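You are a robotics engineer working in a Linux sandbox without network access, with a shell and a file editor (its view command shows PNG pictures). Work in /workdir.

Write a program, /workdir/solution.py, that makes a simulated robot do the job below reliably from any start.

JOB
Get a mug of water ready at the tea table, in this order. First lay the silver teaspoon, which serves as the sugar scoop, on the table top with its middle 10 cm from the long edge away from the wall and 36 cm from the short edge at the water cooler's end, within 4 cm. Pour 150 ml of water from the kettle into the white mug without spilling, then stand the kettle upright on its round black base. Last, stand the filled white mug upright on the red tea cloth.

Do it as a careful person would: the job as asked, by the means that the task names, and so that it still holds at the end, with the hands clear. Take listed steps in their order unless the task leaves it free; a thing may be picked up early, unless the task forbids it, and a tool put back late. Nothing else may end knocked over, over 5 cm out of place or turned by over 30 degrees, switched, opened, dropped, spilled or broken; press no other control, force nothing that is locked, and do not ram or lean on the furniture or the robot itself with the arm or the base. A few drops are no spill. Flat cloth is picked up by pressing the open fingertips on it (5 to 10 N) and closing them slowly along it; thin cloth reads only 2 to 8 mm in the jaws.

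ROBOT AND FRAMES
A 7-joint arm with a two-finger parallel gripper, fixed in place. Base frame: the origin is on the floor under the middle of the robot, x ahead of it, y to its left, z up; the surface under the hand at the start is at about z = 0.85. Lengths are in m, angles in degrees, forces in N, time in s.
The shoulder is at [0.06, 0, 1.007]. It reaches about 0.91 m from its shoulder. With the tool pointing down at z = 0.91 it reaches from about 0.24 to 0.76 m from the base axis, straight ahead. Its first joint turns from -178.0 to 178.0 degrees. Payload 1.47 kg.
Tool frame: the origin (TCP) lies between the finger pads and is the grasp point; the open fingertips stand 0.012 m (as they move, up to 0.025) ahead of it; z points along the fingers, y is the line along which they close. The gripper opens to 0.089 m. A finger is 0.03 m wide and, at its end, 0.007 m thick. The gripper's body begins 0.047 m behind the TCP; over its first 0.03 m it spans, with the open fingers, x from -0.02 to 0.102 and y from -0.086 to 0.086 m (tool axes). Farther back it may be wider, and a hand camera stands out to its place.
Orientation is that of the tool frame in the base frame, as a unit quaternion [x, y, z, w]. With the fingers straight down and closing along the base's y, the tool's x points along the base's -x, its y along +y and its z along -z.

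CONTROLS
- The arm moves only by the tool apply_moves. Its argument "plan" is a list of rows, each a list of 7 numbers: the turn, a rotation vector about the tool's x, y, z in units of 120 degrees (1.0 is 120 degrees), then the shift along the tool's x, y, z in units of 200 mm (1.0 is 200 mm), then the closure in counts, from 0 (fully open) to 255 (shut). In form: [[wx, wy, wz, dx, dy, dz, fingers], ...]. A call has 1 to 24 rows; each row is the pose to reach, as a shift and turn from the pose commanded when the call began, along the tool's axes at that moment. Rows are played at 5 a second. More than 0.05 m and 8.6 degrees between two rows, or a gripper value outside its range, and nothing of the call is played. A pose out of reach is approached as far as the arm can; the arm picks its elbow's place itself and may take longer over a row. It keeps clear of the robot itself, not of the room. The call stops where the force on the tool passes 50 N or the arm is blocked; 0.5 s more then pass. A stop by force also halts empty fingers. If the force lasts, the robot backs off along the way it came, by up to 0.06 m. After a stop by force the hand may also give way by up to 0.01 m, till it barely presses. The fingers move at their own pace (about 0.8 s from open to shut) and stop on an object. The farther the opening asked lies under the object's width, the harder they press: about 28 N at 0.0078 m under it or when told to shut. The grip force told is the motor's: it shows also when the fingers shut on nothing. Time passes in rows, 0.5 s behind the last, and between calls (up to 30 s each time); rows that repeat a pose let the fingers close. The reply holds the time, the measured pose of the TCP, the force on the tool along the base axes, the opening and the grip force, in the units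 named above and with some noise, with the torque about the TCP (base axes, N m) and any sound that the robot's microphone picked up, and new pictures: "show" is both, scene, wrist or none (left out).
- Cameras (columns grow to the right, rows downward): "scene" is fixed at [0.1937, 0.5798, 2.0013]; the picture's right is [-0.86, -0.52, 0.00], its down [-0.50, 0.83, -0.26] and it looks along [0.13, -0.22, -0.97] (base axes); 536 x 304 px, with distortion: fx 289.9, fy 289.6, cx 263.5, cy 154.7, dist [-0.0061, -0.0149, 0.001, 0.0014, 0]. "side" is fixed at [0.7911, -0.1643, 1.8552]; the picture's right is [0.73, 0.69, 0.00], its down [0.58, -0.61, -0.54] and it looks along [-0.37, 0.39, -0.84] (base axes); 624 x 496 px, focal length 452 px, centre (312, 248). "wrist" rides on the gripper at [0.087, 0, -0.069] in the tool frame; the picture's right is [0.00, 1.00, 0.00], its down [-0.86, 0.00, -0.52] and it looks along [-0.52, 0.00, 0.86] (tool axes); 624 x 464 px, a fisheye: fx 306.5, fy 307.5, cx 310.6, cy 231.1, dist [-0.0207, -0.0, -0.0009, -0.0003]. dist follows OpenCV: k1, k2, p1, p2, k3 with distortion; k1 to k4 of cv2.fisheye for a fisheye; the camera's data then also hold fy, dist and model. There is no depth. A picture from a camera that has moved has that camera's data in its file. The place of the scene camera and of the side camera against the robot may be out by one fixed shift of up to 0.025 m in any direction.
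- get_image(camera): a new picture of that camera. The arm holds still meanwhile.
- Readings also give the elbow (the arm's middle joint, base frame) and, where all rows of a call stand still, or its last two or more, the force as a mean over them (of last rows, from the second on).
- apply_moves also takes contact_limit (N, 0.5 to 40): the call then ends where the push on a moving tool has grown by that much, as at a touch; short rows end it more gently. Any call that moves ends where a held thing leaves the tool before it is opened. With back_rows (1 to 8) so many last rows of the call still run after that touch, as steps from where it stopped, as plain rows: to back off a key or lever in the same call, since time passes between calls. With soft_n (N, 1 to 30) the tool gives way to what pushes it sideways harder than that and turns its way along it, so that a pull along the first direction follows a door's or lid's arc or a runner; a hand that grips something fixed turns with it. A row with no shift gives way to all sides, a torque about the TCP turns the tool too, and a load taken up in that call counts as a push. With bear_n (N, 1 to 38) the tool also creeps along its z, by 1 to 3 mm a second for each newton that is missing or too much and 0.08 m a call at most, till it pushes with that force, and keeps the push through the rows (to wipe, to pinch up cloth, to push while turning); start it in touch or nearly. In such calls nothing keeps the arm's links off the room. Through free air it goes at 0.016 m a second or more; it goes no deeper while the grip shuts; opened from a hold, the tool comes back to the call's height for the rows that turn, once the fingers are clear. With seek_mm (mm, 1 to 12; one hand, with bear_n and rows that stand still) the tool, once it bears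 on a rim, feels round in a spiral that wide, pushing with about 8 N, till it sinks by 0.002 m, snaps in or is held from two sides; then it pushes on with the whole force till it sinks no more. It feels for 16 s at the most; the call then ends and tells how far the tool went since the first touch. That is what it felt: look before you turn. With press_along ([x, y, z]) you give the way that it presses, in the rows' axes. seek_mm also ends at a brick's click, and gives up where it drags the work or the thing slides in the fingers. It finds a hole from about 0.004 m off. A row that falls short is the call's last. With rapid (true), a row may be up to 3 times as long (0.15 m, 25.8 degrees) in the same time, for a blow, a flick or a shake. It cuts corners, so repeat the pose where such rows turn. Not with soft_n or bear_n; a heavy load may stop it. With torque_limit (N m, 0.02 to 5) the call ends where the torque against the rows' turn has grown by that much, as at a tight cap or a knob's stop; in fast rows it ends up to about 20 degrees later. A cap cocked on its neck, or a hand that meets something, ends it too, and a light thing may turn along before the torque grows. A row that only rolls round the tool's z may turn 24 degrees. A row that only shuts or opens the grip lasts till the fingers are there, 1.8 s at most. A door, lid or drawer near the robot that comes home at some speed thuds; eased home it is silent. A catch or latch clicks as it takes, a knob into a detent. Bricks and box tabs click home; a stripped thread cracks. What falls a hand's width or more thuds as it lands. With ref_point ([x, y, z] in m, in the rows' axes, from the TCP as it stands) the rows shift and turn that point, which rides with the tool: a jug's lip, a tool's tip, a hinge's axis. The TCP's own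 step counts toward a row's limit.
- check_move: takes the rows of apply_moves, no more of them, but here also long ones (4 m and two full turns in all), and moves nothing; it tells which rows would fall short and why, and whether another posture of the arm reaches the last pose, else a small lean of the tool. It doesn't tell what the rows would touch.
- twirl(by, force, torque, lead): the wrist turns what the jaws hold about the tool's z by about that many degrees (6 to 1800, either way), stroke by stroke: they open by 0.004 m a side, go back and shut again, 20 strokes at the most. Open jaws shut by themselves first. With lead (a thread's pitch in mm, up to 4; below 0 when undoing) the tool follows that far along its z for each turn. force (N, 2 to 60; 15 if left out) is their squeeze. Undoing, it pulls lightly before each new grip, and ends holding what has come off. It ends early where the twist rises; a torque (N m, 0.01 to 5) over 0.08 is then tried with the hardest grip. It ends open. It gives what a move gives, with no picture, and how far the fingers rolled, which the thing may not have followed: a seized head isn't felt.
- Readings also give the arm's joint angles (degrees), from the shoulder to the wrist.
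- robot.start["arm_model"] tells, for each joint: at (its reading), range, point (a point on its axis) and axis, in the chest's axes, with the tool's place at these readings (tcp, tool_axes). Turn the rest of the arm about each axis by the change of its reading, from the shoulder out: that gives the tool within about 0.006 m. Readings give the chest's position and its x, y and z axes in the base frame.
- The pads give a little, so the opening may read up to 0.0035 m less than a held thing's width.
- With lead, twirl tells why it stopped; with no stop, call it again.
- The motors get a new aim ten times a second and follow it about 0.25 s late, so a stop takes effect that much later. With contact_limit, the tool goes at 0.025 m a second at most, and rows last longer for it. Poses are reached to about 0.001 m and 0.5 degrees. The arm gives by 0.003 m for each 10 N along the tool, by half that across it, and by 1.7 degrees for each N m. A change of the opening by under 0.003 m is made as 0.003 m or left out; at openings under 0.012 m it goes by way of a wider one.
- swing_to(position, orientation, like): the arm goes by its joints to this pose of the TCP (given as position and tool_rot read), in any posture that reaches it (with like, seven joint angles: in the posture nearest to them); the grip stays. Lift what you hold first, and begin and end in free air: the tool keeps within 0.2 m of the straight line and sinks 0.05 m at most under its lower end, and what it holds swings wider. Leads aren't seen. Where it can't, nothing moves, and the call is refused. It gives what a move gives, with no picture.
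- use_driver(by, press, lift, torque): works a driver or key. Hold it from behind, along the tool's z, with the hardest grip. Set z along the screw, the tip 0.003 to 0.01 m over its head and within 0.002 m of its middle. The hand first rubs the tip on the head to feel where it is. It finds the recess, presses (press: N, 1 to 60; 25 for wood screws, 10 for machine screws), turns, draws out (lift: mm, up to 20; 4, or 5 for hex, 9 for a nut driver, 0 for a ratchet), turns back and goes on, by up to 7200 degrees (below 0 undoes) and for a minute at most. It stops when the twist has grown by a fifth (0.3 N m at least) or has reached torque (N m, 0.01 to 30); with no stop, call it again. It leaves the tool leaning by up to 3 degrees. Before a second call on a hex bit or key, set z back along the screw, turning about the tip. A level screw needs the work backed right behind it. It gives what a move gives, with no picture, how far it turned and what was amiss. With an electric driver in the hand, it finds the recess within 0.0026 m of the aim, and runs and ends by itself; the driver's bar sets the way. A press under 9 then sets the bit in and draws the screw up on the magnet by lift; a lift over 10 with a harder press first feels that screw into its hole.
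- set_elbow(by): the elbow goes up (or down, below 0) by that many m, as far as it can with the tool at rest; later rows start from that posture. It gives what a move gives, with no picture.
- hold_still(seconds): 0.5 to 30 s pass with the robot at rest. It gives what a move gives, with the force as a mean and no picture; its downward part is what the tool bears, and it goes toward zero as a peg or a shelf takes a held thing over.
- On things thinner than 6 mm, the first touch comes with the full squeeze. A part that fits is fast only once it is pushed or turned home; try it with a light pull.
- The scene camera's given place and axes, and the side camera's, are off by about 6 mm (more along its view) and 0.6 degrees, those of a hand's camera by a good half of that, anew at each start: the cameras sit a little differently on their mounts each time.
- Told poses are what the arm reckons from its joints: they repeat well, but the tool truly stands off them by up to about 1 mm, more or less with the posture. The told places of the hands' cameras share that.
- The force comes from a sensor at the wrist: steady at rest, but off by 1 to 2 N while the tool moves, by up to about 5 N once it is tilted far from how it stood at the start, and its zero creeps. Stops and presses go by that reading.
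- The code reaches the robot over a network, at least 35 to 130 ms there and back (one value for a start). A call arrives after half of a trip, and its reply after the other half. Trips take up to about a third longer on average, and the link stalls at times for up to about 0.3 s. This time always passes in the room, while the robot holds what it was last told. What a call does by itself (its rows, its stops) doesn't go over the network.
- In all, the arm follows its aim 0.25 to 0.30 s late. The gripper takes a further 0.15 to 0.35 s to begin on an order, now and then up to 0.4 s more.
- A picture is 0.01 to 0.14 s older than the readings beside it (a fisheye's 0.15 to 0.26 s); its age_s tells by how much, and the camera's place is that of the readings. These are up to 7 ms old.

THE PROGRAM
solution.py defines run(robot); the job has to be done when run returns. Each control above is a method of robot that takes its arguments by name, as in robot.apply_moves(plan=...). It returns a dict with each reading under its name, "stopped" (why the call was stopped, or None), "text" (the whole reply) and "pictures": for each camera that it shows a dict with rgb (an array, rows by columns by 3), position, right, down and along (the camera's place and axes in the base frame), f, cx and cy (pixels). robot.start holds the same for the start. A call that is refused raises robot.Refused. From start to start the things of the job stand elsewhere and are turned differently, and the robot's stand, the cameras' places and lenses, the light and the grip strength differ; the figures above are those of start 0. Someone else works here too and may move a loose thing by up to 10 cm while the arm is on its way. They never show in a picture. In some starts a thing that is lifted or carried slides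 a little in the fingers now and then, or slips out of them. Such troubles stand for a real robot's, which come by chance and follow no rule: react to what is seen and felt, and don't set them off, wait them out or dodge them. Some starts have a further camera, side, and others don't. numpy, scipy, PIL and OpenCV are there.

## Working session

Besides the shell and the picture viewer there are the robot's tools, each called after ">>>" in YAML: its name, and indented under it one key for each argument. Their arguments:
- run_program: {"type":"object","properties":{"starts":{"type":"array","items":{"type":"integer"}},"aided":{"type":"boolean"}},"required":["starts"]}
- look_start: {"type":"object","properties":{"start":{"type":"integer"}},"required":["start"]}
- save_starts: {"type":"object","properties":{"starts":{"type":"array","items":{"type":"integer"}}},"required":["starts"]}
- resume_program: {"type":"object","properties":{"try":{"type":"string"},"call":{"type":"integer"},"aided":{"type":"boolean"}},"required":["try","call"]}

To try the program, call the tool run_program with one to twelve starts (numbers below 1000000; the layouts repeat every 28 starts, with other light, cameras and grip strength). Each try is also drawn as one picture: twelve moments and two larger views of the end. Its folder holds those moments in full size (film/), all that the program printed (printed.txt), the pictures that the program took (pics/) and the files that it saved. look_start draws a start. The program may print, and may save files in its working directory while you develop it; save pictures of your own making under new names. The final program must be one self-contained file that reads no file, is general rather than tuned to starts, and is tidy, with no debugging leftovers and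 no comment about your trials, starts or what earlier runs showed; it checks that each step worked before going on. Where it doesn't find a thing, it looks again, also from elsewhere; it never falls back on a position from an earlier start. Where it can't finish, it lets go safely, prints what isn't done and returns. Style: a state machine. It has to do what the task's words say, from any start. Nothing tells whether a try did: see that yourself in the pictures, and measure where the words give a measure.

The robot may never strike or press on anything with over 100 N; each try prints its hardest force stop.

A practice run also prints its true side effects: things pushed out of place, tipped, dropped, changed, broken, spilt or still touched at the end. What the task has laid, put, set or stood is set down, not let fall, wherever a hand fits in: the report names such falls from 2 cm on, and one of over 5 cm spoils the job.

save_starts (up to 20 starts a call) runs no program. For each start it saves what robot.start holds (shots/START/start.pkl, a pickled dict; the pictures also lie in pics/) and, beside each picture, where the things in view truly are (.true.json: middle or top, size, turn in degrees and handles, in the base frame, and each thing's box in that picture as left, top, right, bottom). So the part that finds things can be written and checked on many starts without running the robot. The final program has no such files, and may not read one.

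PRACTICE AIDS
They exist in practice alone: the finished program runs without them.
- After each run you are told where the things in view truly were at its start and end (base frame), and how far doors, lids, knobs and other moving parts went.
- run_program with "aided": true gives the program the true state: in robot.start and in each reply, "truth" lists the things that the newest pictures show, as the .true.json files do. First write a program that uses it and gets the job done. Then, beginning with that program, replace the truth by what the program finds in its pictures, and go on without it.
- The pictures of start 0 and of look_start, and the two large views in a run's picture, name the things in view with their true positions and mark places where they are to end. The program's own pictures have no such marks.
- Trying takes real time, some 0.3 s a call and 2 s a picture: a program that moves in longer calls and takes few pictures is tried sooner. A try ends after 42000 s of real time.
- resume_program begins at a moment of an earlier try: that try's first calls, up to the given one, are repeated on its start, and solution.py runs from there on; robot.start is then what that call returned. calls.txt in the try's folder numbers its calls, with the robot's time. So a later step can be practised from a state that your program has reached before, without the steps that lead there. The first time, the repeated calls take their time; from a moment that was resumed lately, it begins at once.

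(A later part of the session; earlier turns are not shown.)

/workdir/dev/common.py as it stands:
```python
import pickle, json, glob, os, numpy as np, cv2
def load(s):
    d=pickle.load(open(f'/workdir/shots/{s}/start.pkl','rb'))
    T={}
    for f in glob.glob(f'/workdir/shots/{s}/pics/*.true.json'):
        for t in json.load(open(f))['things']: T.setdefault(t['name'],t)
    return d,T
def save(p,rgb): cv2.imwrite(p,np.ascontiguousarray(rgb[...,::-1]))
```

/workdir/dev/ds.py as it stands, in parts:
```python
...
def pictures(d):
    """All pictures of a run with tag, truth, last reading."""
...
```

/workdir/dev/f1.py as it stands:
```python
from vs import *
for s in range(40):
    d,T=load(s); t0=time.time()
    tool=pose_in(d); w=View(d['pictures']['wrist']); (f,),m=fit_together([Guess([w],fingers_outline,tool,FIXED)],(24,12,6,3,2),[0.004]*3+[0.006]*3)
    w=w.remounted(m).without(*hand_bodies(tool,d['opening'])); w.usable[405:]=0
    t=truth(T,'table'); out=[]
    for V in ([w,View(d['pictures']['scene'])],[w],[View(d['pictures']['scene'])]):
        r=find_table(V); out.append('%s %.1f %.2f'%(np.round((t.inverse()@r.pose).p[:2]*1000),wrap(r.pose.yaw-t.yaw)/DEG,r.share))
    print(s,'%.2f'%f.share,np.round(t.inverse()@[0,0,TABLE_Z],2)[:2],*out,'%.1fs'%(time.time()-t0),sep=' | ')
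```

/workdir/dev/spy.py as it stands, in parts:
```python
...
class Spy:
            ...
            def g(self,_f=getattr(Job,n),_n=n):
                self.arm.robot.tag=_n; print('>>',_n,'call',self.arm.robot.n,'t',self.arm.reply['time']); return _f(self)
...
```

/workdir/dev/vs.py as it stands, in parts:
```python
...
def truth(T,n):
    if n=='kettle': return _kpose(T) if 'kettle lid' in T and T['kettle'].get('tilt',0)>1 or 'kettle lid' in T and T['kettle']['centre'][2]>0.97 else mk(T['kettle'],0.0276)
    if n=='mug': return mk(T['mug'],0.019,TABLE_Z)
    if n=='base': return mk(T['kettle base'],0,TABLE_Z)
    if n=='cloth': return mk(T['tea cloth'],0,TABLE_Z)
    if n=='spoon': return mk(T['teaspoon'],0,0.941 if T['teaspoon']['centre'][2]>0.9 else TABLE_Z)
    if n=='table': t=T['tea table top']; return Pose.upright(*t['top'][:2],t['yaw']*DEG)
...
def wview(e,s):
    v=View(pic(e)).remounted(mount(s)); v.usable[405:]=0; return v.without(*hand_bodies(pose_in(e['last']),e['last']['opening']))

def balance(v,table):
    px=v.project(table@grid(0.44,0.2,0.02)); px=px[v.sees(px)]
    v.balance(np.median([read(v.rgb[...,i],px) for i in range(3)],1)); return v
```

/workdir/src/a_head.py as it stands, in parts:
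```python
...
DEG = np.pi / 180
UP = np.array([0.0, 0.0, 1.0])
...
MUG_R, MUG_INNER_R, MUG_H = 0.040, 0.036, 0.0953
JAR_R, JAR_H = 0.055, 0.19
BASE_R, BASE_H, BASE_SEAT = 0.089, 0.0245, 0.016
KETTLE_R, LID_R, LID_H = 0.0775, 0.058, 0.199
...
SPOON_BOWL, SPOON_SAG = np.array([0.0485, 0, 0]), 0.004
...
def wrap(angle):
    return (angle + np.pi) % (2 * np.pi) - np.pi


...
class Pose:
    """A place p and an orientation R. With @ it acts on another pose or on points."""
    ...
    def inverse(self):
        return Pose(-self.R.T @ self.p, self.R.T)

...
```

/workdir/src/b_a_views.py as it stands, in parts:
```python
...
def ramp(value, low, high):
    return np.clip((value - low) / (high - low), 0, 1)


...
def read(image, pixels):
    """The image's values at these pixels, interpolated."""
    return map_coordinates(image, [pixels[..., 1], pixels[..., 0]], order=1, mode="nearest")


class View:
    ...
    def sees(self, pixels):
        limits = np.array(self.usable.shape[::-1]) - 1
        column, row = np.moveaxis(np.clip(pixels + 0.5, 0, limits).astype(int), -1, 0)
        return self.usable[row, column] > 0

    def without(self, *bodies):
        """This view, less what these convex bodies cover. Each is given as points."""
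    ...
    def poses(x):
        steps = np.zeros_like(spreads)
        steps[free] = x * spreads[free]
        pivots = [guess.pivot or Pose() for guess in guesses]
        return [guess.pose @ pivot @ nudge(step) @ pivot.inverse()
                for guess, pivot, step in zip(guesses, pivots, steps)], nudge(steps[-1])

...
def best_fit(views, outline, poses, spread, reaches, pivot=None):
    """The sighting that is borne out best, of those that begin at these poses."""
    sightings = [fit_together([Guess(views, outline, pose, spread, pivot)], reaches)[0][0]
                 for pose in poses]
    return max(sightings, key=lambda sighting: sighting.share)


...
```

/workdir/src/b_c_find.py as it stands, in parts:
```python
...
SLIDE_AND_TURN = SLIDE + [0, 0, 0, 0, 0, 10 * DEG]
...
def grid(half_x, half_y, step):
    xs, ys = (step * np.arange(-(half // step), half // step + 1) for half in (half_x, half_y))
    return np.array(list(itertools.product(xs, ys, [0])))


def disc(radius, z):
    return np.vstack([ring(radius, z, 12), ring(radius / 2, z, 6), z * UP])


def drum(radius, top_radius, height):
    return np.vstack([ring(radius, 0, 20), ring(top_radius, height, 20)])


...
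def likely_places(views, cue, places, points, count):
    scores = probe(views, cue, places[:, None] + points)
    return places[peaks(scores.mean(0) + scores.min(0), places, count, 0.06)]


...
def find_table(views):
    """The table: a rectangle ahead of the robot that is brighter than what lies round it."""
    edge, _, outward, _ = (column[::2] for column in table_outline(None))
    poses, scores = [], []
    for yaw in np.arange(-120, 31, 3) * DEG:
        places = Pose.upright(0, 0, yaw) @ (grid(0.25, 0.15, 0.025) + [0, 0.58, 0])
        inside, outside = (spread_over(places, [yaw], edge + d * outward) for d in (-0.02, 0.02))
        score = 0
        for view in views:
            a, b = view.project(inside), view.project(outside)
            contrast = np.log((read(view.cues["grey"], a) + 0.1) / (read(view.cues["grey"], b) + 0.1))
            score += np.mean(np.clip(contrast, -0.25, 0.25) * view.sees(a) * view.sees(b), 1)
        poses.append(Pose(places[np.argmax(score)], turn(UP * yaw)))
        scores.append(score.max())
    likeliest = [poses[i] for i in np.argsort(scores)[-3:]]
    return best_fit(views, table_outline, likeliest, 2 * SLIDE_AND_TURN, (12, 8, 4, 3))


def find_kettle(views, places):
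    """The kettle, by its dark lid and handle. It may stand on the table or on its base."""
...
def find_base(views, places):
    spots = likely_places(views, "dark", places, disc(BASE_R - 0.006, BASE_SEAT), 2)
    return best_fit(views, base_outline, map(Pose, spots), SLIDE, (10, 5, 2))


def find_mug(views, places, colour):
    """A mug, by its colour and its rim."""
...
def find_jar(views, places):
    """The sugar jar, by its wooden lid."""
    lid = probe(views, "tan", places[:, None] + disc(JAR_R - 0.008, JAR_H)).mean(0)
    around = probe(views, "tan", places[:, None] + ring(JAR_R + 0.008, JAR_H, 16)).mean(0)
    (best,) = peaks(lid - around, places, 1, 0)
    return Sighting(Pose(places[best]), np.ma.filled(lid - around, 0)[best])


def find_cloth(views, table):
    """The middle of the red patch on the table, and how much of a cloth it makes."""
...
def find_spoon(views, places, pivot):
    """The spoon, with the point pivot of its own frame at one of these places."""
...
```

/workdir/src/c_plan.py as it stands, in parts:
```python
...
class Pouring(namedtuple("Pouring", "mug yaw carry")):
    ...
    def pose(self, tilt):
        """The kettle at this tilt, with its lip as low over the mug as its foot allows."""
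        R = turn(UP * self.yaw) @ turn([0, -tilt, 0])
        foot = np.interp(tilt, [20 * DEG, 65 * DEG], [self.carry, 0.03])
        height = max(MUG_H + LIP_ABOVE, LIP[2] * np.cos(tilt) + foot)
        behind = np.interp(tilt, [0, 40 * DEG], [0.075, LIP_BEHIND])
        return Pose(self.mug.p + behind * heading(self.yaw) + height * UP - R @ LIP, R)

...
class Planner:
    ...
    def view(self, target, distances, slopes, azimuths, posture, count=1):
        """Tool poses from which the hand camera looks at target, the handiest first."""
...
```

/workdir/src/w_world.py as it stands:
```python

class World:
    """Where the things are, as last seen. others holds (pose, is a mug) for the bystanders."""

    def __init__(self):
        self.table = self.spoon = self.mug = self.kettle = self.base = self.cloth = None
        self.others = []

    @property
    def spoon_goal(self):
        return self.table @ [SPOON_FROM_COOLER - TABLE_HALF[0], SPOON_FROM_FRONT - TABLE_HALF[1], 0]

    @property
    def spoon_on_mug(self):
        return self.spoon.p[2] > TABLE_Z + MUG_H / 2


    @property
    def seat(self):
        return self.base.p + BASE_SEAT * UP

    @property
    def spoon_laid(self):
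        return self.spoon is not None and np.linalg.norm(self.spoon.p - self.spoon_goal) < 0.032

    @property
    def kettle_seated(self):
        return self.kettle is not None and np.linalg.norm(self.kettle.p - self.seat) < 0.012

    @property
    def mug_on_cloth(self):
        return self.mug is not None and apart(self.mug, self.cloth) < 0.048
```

View /workdir/dev/sheet.png

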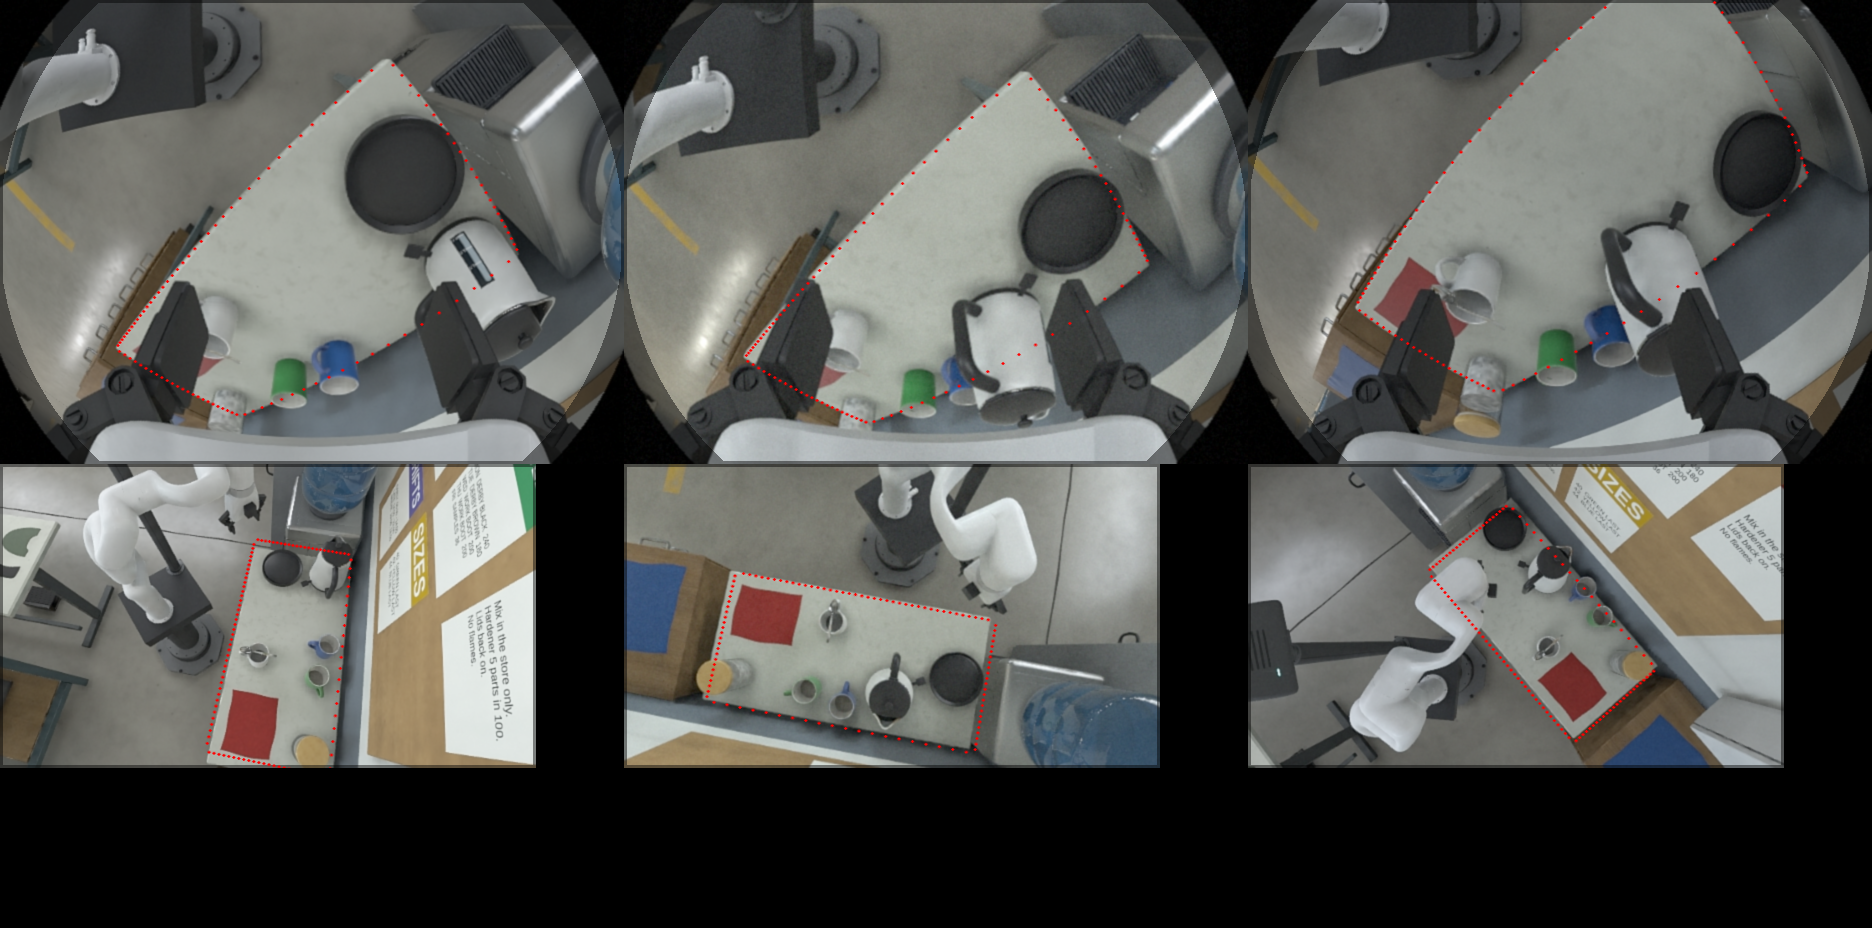

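```bash
cd /workdir; python3 - <<'E'
s=open('src/b_c_find.py').read()
s=s.replace("np.clip(contrast, -0.25, 0.25) * view.sees(a)","ramp(contrast, 0.05, 0.25) * view.sees(a)").replace("for d in (-0.02, 0.02))","for d in (-0.025, 0.025))")
s=s.replace('''    likeliest = [poses[i] for i in np.argsort(scores)[-3:]]
    return best_fit(views, table_outline, likeliest, 2 * SLIDE_AND_TURN, (12, 8, 4, 3))''','''    return best_fit(views, table_outline, [poses[np.argmax(scores)]], 2 * SLIDE_AND_TURN,
                    (20, 12, 8, 4, 3))''')
open('src/b_c_find.py','w').write(s)
E
cd dev; python3 f1.py | cut -d'|' -f1,4- ; cat > f2.py <<'E'
from vs import *
def err(r,t): return '%s %.0f q%.2f'%(np.round((r.pose.p-t.p)*1000).astype(int),wrap(r.pose.yaw-t.yaw)/DEG,r.share)
for d in sorted(glob.glob('../data/013_start*')):
    s=int(d.split('start')[1]); P=[e for e in pictures(d)]
    groups=[];g=[]
    for e in P:
        if 'survey' in e['tag']:
            if e['cam']=='wrist': g.append(e)
            else: groups.append(g); g=[]
    for gi,S in enumerate(groups[:5]):
        if not S: continue
        t0=time.time(); T=S[-1]['T']; V=[wview(e,s) for e in S]; tab=truth(T,'table'); out=[]
        if gi==0: r=find_table(V[1:2]); out.append('table1 '+err(r,tab)); r=find_table(V); out.append('table '+err(r,tab))
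        V=[balance(v,tab) for v in V]; places=tab@grid(0.45,0.22,0.01)
        k=find_kettle(V,places); out.append('K '+err(k,truth(T,'kettle')))
        V=[v.without(k.pose@drum(KETTLE_R+.004,LID_R+.006,0.21)) for v in V]
        b=find_base(V,places); out.append('B '+err(b,Pose(truth(T,'base').p)))
        j=find_jar(V,places); out.append('J %s q%.2f'%(np.round((tab.inverse()@j.pose.p)[:2],2),j.share))
        V=[v.without(j.pose@drum(JAR_R+.004,JAR_R+.006,JAR_H)) for v in V]
        for i in range(3):
            m=find_mug(V,places,'vivid'); rel=tab.inverse()@m.pose; out.append('m %s %.0f q%.2f'%(np.round(rel.p[:2]*1000).astype(int),rel.yaw/DEG,m.share))
            if i<2: V=[v.without(m.pose@drum(MUG_R+.003,MUG_R+.003,MUG_H)) for v in V]
        m=find_mug(V,places,'white'); out.append('M '+err(m,truth(T,'mug')))
        c=find_cloth(V,tab); out.append('C '+err(c,truth(T,'cloth')))
        sp=find_spoon(V,m.pose.p+grid(.02,.02,.004)+(MUG_H-SPOON_SAG)*UP,np.zeros(3)); out.append('\n       Sm '+err(sp,truth(T,'spoon')))
        V=[v.without(m.pose@drum(MUG_R+.003,MUG_R+.003,MUG_H),b.pose@drum(BASE_R+.004,BASE_R+.004,BASE_H)) for v in V]
        spots=likely_places(V,'busy',places,disc(0.016,0.012),4)
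        sp=max((find_spoon(V,p+grid(.012,.012,.004),SPOON_BOWL) for p in spots),key=lambda r:r.share); out.append('St '+err(sp,truth(T,'spoon')))
        print(s,gi,len(S),*out,'%.1fs'%(time.time()-t0),sep=' | ',flush=True)
E
timeout 500 python3 f2.py
```

```text
0 | [22. -3.] -0.1 0.51 | [ 2. -3.] -0.1 0.82 | [22. 18.] -0.2 0.90 | 1.0s
1 | [-1. -3.] -0.3 0.54 | [ 4. -3.] -0.3 0.81 | [-3. 22.] -0.9 0.79 | 1.0s
2 | [ -0. -12.] -0.1 0.60 | [ -0. -12.] -0.1 0.80 | [ -1. -29.] 0.1 0.96 | 1.0s
3 | [19. -5.] 0.2 0.75 | [-210.  -14.] -4.6 0.29 | [19. -6.] 0.4 0.90 | 1.0s
4 | [ 2. -0.] -0.0 0.45 | [ 3. -0.] -0.0 0.86 | [-8. 18.] -1.0 0.62 | 1.0s
5 | [ 4. -8.] 0.0 0.49 | [-3. -8.] 0.0 0.83 | [ 8. 16.] 0.1 0.91 | 1.0s
6 | [-2. -8.] -0.1 0.43 | [-2. -8.] -0.1 0.83 | [15. 14.] 0.4 0.94 | 1.0s
7 | [-4. -7.] 0.4 0.59 | [-4. -7.] 0.4 0.79 | [-4. 18.] 0.7 0.88 | 1.0s
8 | [-1. -9.] -0.0 0.73 | [-2. -9.] -0.0 0.90 | [ 18. -11.] 0.0 0.77 | 1.0s
9 | [ 8. -1.] -0.1 0.50 | [ 1. -0.] -0.1 0.87 | [ 9. -7.] -0.1 0.83 | 1.0s
10 | [ 2. -9.] -0.3 0.62 | [-0. -9.] -0.1 0.78 | [ 13. -13.] 0.5 0.95 | 1.0s
11 | [15. -2.] 0.2 0.45 | [ 2. -2.] 0.1 0.81 | [ 15. -13.] 0.2 0.73 | 1.0s
12 | [  6. -11.] -0.1 0.62 | [  3. -11.] -0.2 0.85 | [9. 2.] 0.2 0.71 | 1.0s
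13 | [ -1. -22.] -0.2 0.55 | [ 0. -1.] -0.0 0.78 | [ -4. -21.] -0.3 0.77 | 1.0s
14 | [  2. -23.] -0.2 0.67 | [ 3. -2.] 0.0 0.81 | [ -0. -23.] -0.2 0.88 | 1.0s
15 | [ 4. -0.] 0.2 0.72 | [-1. -0.] 0.1 0.85 | [16.  1.] 0.2 0.65 | 1.0s
16 | [26.  6.] 1.1 0.44 | [ 1. -4.] -0.2 0.85 | [40.  9.] 0.3 0.83 | 1.0s
17 | [-0. -5.] 0.0 0.52 | [-0. -5.] 0.0 0.81 | [  8. -23.] 0.4 0.94 | 0.6s
18 | [-8. -3.] -0.2 0.51 | [ 0. -3.] -0.2 0.89 | [ -9. -12.] -0.2 0.88 | 0.6s
19 | [ 1. -5.] -0.1 0.45 | [ 0. -5.] -0.1 0.81 | [  8. -15.] -0.1 0.93 | 0.7s
20 | [ 2. -5.] -0.2 0.57 | [ 1. -5.] -0.1 0.82 | [9. 1.] 0.5 0.65 | 0.7s
21 | [-4. 30.] -0.0 0.70 | [ -3. -12.] -0.1 0.91 | [-6. 30.] -0.0 0.91 | 0.7s
22 | [-1. -5.] -0.9 0.81 | [ -2. -13.] 0.0 0.82 | [ 0. -4.] -0.5 0.93 | 0.6s
23 | [ 5. -6.] 0.2 0.78 | [-2. -6.] 0.2 0.86 | [ 5. -4.] -0.2 0.95 | 0.6s
24 | [  1. -10.] -0.1 0.53 | [  1. -10.] -0.1 0.90 | [-15.  14.] 0.2 0.93 | 0.6s
25 | [ -1. -10.] -0.1 0.62 | [ -3. -10.] -0.1 0.88 | [ 1. 13.] 0.0 0.91 | 0.6s
26 | [5. 5.] -2.0 0.45 | [ 1. -8.] -0.2 0.91 | [ 4. 17.] -0.3 0.91 | 0.7s
27 | [  9. -13.] -0.1 0.77 | [  2. -13.] -0.1 0.89 | [ 10. -14.] -0.1 0.93 | 0.6s
28 | [ 16. -13.] -0.5 0.64 | [  5. -14.] -0.3 0.84 | [16. -8.] -0.1 0.94 | 0.7s
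29 | [-1. -2.] 0.2 0.70 | [-1. -3.] 0.1 0.85 | [-14.   0.] 0.5 0.90 | 0.6s
30 | [ 5. -3.] 0.0 0.60 | [ 4. -8.] -0.3 0.79 | [16. -2.] -0.1 0.97 | 0.7s
31 | [-7. -8.] 0.3 0.53 | [-5. -8.] 0.3 0.82 | [ -7. -23.] 0.4 0.64 | 0.6s
32 | [-2. 14.] 0.3 0.48 | [ -1. -12.] -0.1 0.92 | [ 4. 15.] 0.4 0.70 | 0.7s
33 | [-2. -4.] -1.1 0.67 | [ -2. -12.] 0.0 0.84 | [-5.  1.] -0.4 0.91 | 0.7s
34 | [-1.  3.] 1.1 0.38 | [ 3. -5.] -0.1 0.70 | [-8. 13.] -0.4 0.85 | 0.7s
35 | [15. -7.] -0.1 0.64 | [ 2. -8.] -0.1 0.85 | [15. -3.] 0.2 0.91 | 0.8s
36 | [ 3. -2.] -0.0 0.50 | [ 2. -2.] -0.0 0.79 | [11.  5.] -0.4 0.76 | 0.6s
37 | [-8. -3.] -0.7 0.71 | [-3. -6.] -0.2 0.88 | [-9. -1.] -0.4 0.86 | 0.6s
38 | [ 1. -3.] -0.1 0.77 | [ 2. -3.] -0.2 0.85 | [-14.  -5.] 0.5 0.77 | 0.7s
39 | [  3. -11.] -0.5 0.57 | [  2. -13.] -0.1 0.82 | [ 5. -5.] 0.3 0.84 | 0.7s
57 | 0 | 3 | table1 [-4  5  0] 0 q0.81 | table [-3  4  0] 0 q0.79 | K [-1  4  0] -0 q0.81 | B [-2  6  0] 0 q0.95 | J [0.33 0.1 ] q0.75 | m [ 26 185] -90 q0.91 | m [149 159] -120 q0.86 | m [ 59 180] -115 q0.32 | M [-3  2  0] 0 q0.84 | C [0 4 0] -45 q1.02 | 
       Sm [-1  4  0] 0 q0.83 | St [368  36 -91] 82 q0.75 | 3.5s
57 | 1 | 3 | K [-1  4  0] -0 q0.83 | B [-2  5  0] 0 q0.91 | J [0.33 0.1 ] q0.75 | m [ 26 185] -90 q0.91 | m [149 158] -120 q0.86 | m [ 67 118] -160 q0.30 | M [-3  2  0] 0 q0.94 | C [0 4 0] -45 q1.03 | 
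       Sm [ 170 -114   91] -138 q0.48 | St [-3  4  0] 1 q0.90 | 2.2s
57 | 2 | 3 | K [-2  5  0] -0 q0.66 | B [ 60 185   0] 0 q0.48 | J [0.33 0.1 ] q0.75 | m [150 158] -120 q0.89 | m [ 26 184] -90 q0.88 | m [ 80 124] 180 q0.32 | M [-3  2  0] 0 q0.94 | C [0 4 0] -45 q1.03 | 
       Sm [ 164 -124   91] -141 q0.47 | St [555 -75   0] 113 q0.78 | 2.2s
57 | 3 | 3 | K [-2  4  0] -0 q0.66 | B [ 61 185   0] 0 q0.53 | J [0.33 0.1 ] q0.74 | m [ 26 184] -90 q0.93 | m [149 158] -120 q0.89 | m [ 91 146] -155 q0.31 | M [-2  2  0] 0 q0.89 | C [0 4 0] -45 q0.82 | 
       Sm [ 328 -274   91] -142 q0.51 | St [537 -56   0] 114 q0.77 | 2.2s
58 | 0 | 3 | table1 [ 2 -3  0] -0 q0.80 | table [ 1 -3  0] -0 q0.85 | K [ 3 -1 -1] -1 q0.82 | B [ 4 -1  0] 0 q0.96 | J [0.35 0.1 ] q0.64 | m [ 32 103] -90 q0.93 | m [156  74] -140 q0.91 | m [193 118] -65 q0.18 | M [100 227   0] -15 q0.11 | C [ 0 -3  0] -45 q1.01 | 
       Sm [120 212   0] 164 q0.55 | St [-375  414  -91] 7 q0.76 | 2.9s
58 | 1 | 3 | K [ 3 -2  0] -1 q0.83 | B [ 3 -1  0] 0 q0.99 | J [0.34 0.09] q0.63 | m [ 32 102] -90 q0.97 | m [156  74] -140 q0.93 | m [28 81] -90 q0.19 | M [174 327   0] 135 q0.27 | C [ 0 -3  0] -45 q1.02 | 
       Sm [302 150  91] 97 q0.41 | St [ 1 -2  0] 1 q0.94 | 1.3s
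63 | 0 | 3 | table1 [-4  0  0] 0 q0.84 | table [-3  0  0] 0 q0.77 | K [ 0  0 -2] -0 q0.80 | B [-3 -3  0] 0 q0.95 | J [0.34 0.1 ] q0.71 | m [-17 144] -90 q0.90 | m [106 117] -120 q0.90 | m [-71  84] -0 q0.32 | M [269 163   0] 135 q0.17 | C [0 0 0] -45 q1.02 | 
       Sm [250 143   0] -170 q0.29 | St [425  32 -91] 84 q0.79 | 2.5s
63 | 1 | 3 | K [ 0  0 -1] -0 q0.81 | B [-2 -2  0] 0 q0.95 | J [0.34 0.1 ] q0.74 | m [-17 144] -90 q0.94 | m [107 118] -125 q0.90 | m [133 154] -75 q0.21 | M [268 161   0] 135 q0.15 | C [-1 -2  0] -45 q1.01 | 
       Sm [377  40  91] -148 q0.35 | St [2 4 0] -2 q0.80 | 1.9s
65 | 0 | 3 | table1 [-2 -2  0] -0 q0.88 | table [-2 -2  0] -0 q0.86 | K [ 0  0 -2] -1 q0.79 | B [ 1 -1  0] 0 q0.89 | J [0.34 0.09] q0.69 | m [153  76] -130 q0.86 | m [ 30 103] -90 q0.79 | m [29 83] -80 q0.23 | M [106 223   0] -5 q0.23 | C [-1 -2  0] -45 q1.00 | 
       Sm [126 235   0] 131 q0.63 | St [421  97 -91] 86 q0.67 | 2.2s
65 | 1 | 3 | K [-1  0 -2] -0 q0.80 | B [ 0 -2  0] 0 q0.91 | J [0.34 0.1 ] q0.73 | m [152  76] -130 q0.82 | m [ 30 103] -90 q0.76 | m [29 85] -90 q0.29 | M [108 224   0] 0 q0.29 | C [0 0 0] -45 q1.00 | 
       Sm [238  94  91] -131 q0.61 | St [4 1 0] -2 q0.83 | 1.3s
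65 | 2 | 3 | K [ -6  12 -15] -2 q0.51 | B [-36 -14   0] 0 q0.47 | J [0.34 0.1 ] q0.72 | m [153  76] -135 q0.86 | m [ 30 102] -90 q0.75 | m [178 111] -55 q0.17 | M [196 302   0] 135 q0.25 | C [-1 -2  0] -45 q1.00 | 
       Sm [318 133  91] 157 q0.54 | St [ 553 -216    0] -149 q0.72 | 1.3s
65 | 3 | 3 | K [ -6  12 -15] -2 q0.49 | B [ 27 -20   0] 0 q0.46 | J [0.34 0.1 ] q0.69 | m [153  76] -130 q0.84 | m [ 30 102] -90 q0.79 | m [184 110] -70 q0.22 | M [ 20 395   0] 135 q0.21 | C [-1 -2  0] -45 q0.79 | 
       Sm [315 133  91] 156 q0.52 | St [-1 -1  0] -1 q0.85 | 1.3s
66 | 0 | 3 | table1 [ 5 -3  0] 0 q0.84 | table [ 4 -2  0] 0 q0.81 | K [ 2  1 -1] -0 q0.70 | B [2 0 0] 0 q0.75 | J [0.34 0.1 ] q0.76 | m [ -1 149] -90 q0.83 | m [123 122] -125 q0.76 | m [-61 109] -20 q0.34 | M [275 164   0] 135 q0.25 | C [ 6 -1  0] -45 q1.02 | 
       Sm [260 144   0] 101 q0.53 | St [421  54 -91] 87 q0.71 | 2.0s
66 | 1 | 3 | K [ 2  1 -1] -0 q0.68 | B [2 0 0] 0 q0.72 | J [0.34 0.1 ] q0.75 | m [ -1 148] -90 q0.79 | m [123 122] -125 q0.74 | m [140 142] -35 q0.31 | M [107 217   0] -25 q0.28 | C [ 6 -1  0] -45 q1.02 | 
       Sm [269 114  91] -69 q0.74 | St [570 -74   0] 103 q0.72 | 1.3s
68 | 0 | 3 | table1 [ 3 -3  0] -0 q0.83 | table [ 2 -2  0] -0 q0.83 | K [ 2  0 -2] -0 q0.76 | B [ 1 -2  0] 0 q0.87 | J [0.34 0.1 ] q0.79 | m [ -4 147] -90 q0.91 | m [120 121] -125 q0.87 | m [ -1 119] -100 q0.25 | M [271 163   0] 135 q0.15 | C [4 0 0] -45 q1.02 | 
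       Sm [251 152   0] -161 q0.38 | St [428  40 -91] 88 q0.68 | 2.1s
68 | 1 | 3 | K [ 3  0 -2] -0 q0.78 | B [ 1 -2  0] 0 q0.87 | J [0.34 0.1 ] q0.80 | m [ -3 147] -90 q0.90 | m [120 121] -125 q0.85 | m [-59  89] -10 q0.31 | M [272 164   0] 135 q0.16 | C [4 0 0] -45 q1.03 | 
       Sm [385  39  91] -144 q0.37 | St [1 0 0] 0 q0.95 | 1.4s
68 | 2 | 3 | K [ 1  0 -5] -1 q0.76 | B [55  6  0] 0 q0.50 | J [0.34 0.1 ] q0.79 | m [120 120] -125 q0.88 | m [ -3 146] -90 q0.83 | m [148 128] 45 q0.22 | M [447  -3   0] 135 q0.24 | C [4 0 0] -45 q1.03 | 
       Sm [ 562 -106   91] 134 q0.15 | St [ 1 -1  0] -0 q0.89 | 1.3s
68 | 3 | 3 | K [ 1 -1 -3] -2 q0.78 | B [61  4  0] 0 q0.56 | J [0.34 0.1 ] q0.79 | m [119 120] -125 q0.85 | m [ -4 146] -90 q0.81 | m [147 126] 45 q0.19 | M [268 163   0] 135 q0.17 | C [4 0 0] -45 q1.02 | 
       Sm [385  39  91] -145 q0.33 | St [1 0 0] 0 q0.90 | 1.3s
68 | 4 | 3 | K [ 1 -1 -4] -2 q0.76 | B [-40  86   0] 0 q0.50 | J [0.34 0.1 ] q0.79 | m [120 121] -125 q0.84 | m [ -3 146] -90 q0.83 | m [ 58 109] -155 q0.37 | M [ 0 -2  0] 0 q0.90 | C [4 0 0] -45 q1.02 | 
       Sm [ 119 -135   91] 138 q0.39 | St [399  86   0] 101 q0.71 | 1.5s
69 | 0 | 3 | table1 [1 3 0] -0 q0.84 | table [1 3 0] 0 q0.83 | K [-1  1  0] -1 q0.77 | B [1 3 0] 0 q0.99 | J [0.33 0.1 ] q0.65 | m [-21 150] -90 q0.98 | m [103 123] -125 q0.93 | m [125 152] -35 q0.27 | M [0 2 0] 0 q0.85 | C [6 2 0] -45 q1.03 | 
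       Sm [1 3 0] -0 q0.88 | St [443  23 -91] 83 q0.75 | 1.9s
69 | 1 | 3 | K [-1  0  1] -1 q0.74 | B [1 3 0] 0 q0.99 | J [0.33 0.1 ] q0.67 | m [-21 150] -90 q0.98 | m [103 123] -125 q0.96 | m [-86 116] -25 q0.30 | M [0 2 0] 0 q0.96 | C [6 2 0] -45 q1.02 | 
       Sm [ 108 -123   91] -77 q0.33 | St [566 -83   0] 81 q0.79 | 1.3s
69 | 2 | 3 | K [ 0  4 -1] 1 q0.77 | B [-34  39   0] 0 q0.34 | J [0.33 0.1 ] q0.67 | m [-21 149] -90 q0.99 | m [103 123] -125 q0.95 | m [-78 101] -15 q0.22 | M [0 2 0] 0 q0.97 | C [4 4 0] -45 q1.02 | 
       Sm [ 114 -124   91] 156 q0.42 | St [370 117   0] 83 q0.81 | 1.3s
69 | 3 | 3 | K [-2  2  1] 128 q0.54 | B [ 23 126   0] 0 q0.53 | J [0.34 0.1 ] q0.66 | m [-21 150] -90 q0.94 | m [104 123] -130 q0.93 | m [ 37 113] -155 q0.33 | M [0 1 0] 0 q0.96 | C [6 2 0] -45 q1.03 | 
       Sm [ 107 -124   91] -84 q0.33 | St [575 -90   0] 83 q0.78 | 1.3s
69 | 4 | 3 | K [-2  3  1] 2 q0.73 | B [ 21 126   0] 0 q0.50 | J [0.33 0.1 ] q0.66 | m [103 123] -125 q0.97 | m [-21 149] -90 q0.95 | m [ 37 113] -155 q0.40 | M [1 1 0] 0 q0.98 | C [4 1 0] -45 q0.82 | 
       Sm [ 289 -245   91] -5 q0.49 | St [568 -83   0] 84 q0.86 | 1.3s
71 | 0 | 3 | table1 [-2  2  0] -0 q0.89 | table [-1  1  0] -0 q0.75 | K [0 1 1] -1 q0.66 | B [2 3 0] 0 q0.90 | J [0.34 0.1 ] q0.72 | m [-45 146] -90 q0.74 | m [ 77 120] -120 q0.71 | m [ 95 145] -15 q0.28 | M [154 297   0] 135 q0.26 | C [0 1 0] -45 q1.02 | 
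       Sm [135 277   0] 128 q0.34 | St [444  12 -91] 84 q0.77 | 3.1s
71 | 1 | 3 | K [0 1 0] -1 q0.70 | B [2 3 0] 0 q0.90 | J [0.34 0.1 ] q0.72 | m [-46 146] -90 q0.77 | m [ 77 120] -120 q0.69 | m [ 15 109] -160 q0.30 | M [153 297   0] 135 q0.25 | C [2 2 0] -45 q1.02 | 
       Sm [232 214  91] 126 q0.44 | St [542 -49   0] 83 q0.73 | 2.1s
72 | 0 | 3 | table1 [ 1 -6  0] -0 q0.74 | table [ 0 -5  0] -0 q0.75 | K [ 0 -3 -3] 1 q0.81 | B [ 4 -4  0] 0 q0.92 | J [0.34 0.09] q0.71 | m [-23 144] -90 q0.73 | m [100 117] -120 q0.73 | m [123 143] -35 q0.26 | M [169 268   0] 135 q0.23 | C [ 0 -4  0] -45 q1.01 | 
       Sm [163 246   0] -133 q0.46 | St [438  21 -91] 86 q0.69 | 3.1s
72 | 1 | 3 | K [ 0 -2 -4] 1 q0.82 | B [ 3 -4  0] 0 q0.94 | J [0.34 0.1 ] q0.73 | m [-23 144] -90 q0.75 | m [100 118] -120 q0.70 | m [117 144] -20 q0.27 | M [171 267   0] 135 q0.24 | C [ 0 -4  0] -45 q1.01 | 
       Sm [272 140  91] -114 q0.43 | St [ 1 -2  0] -2 q0.79 | 2.2s
74 | 0 | 3 | table1 [-1  1  0] -0 q0.82 | table [-2  0  0] -0 q0.85 | K [0 2 0] -0 q0.81 | B [0 1 0] 0 q0.94 | J [0.33 0.1 ] q0.71 | m [152  78] -135 q0.98 | m [ 28 105] -90 q0.96 | m [-28  54] -5 q0.18 | M [451  55   0] 135 q0.20 | C [0 1 0] -45 q1.02 | 
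       Sm [470  35   0] -101 q0.21 | St [-85 326 -91] -52 q0.67 | 3.2s
74 | 1 | 3 | K [0 2 1] -0 q0.82 | B [0 1 0] 0 q0.98 | J [0.33 0.1 ] q0.73 | m [ 29 105] -90 q0.96 | m [152  78] -135 q0.96 | m [-25  51] -5 q0.19 | M [453  56   0] 140 q0.26 | C [3 1 0] -45 q1.02 | 
       Sm [ 621 -109   91] -40 q0.15 | St [2 1 0] -0 q0.96 | 2.2s
74 | 2 | 3 | K [-1  1 -1] -1 q0.74 | B [-64  11   0] 0 q0.47 | J [0.33 0.1 ] q0.70 | m [152  78] -130 q0.98 | m [ 29 104] -90 q0.94 | m [179 112] -55 q0.16 | M [452  57   0] 135 q0.26 | C [0 1 0] -45 q1.02 | 
       Sm [ 618 -116   91] -101 q0.18 | St [-8  2  0] -3 q0.80 | 2.1s
74 | 3 | 3 | K [-1  1 -1] -1 q0.72 | B [-64   9   0] 0 q0.43 | J [0.33 0.1 ] q0.66 | m [152  78] -140 q0.96 | m [ 29 104] -90 q0.95 | m [180 111] -60 q0.19 | M [146 265   0] 137 q0.20 | C [0 1 0] -45 q1.02 | 
       Sm [316 144  91] -96 q0.30 | St [-3  2  0] -3 q0.83 | 2.1s
74 | 4 | 3 | K [-1  1  0] -1 q0.71 | B [-53   0   0] 0 q0.47 | J [0.33 0.1 ] q0.70 | m [152  78] -135 q0.97 | m [ 29 104] -90 q0.94 | m [180 123] -45 q0.20 | M [-1 -1  0] -3 q0.96 | C [0 1 0] -45 q0.83 | 
       Sm [ 299 -232   91] 46 q0.54 | St [3 0 0] -2 q0.83 | 2.1s
76 | 0 | 3 | table1 [-6  0  0] -0 q0.84 | table [-6  0  0] 0 q0.78 | K [-1 -1 -1] -0 q0.83 | B [-2 -1  0] 0 q0.98 | J [0.33 0.09] q0.67 | m [ 28 106] -90 q0.90 | m [151  79] -130 q0.85 | m [28 83] -100 q0.27 | M [168 323   0] 135 q0.26 | C [-1 -1  0] -45 q1.00 | 
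       Sm [156 311   0] -16 q0.50 | St [426  79 -91] 83 q0.74 | 3.2s
76 | 1 | 3 | K [-1 -1 -1] -0 q0.82 | B [-3 -1  0] 0 q0.95 | J [0.33 0.09] q0.70 | m [ 27 105] -90 q0.89 | m [150  78] -130 q0.86 | m [182 120] -60 q0.25 | M [167 324   0] 135 q0.27 | C [-3  1  0] -45 q1.00 | 
       Sm [295 149  91] -98 q0.51 | St [-3 -2  0] -1 q0.90 | 2.1s
82 | 0 | 3 | table1 [-1  2  0] -0 q0.88 | table [0 1 0] -0 q0.85 | K [0 3 0] 0 q0.74 | B [0 2 0] 0 q0.97 | J [0.34 0.1 ] q0.77 | m [-44 148] -90 q0.91 | m [ 81 121] -120 q0.86 | m [100 144] -20 q0.35 | M [174 278   0] 135 q0.24 | C [2 2 0] -45 q1.01 | 
       Sm [162 260   0] -132 q0.39 | St [319 145 -91] -83 q0.76 | 2.6s
```

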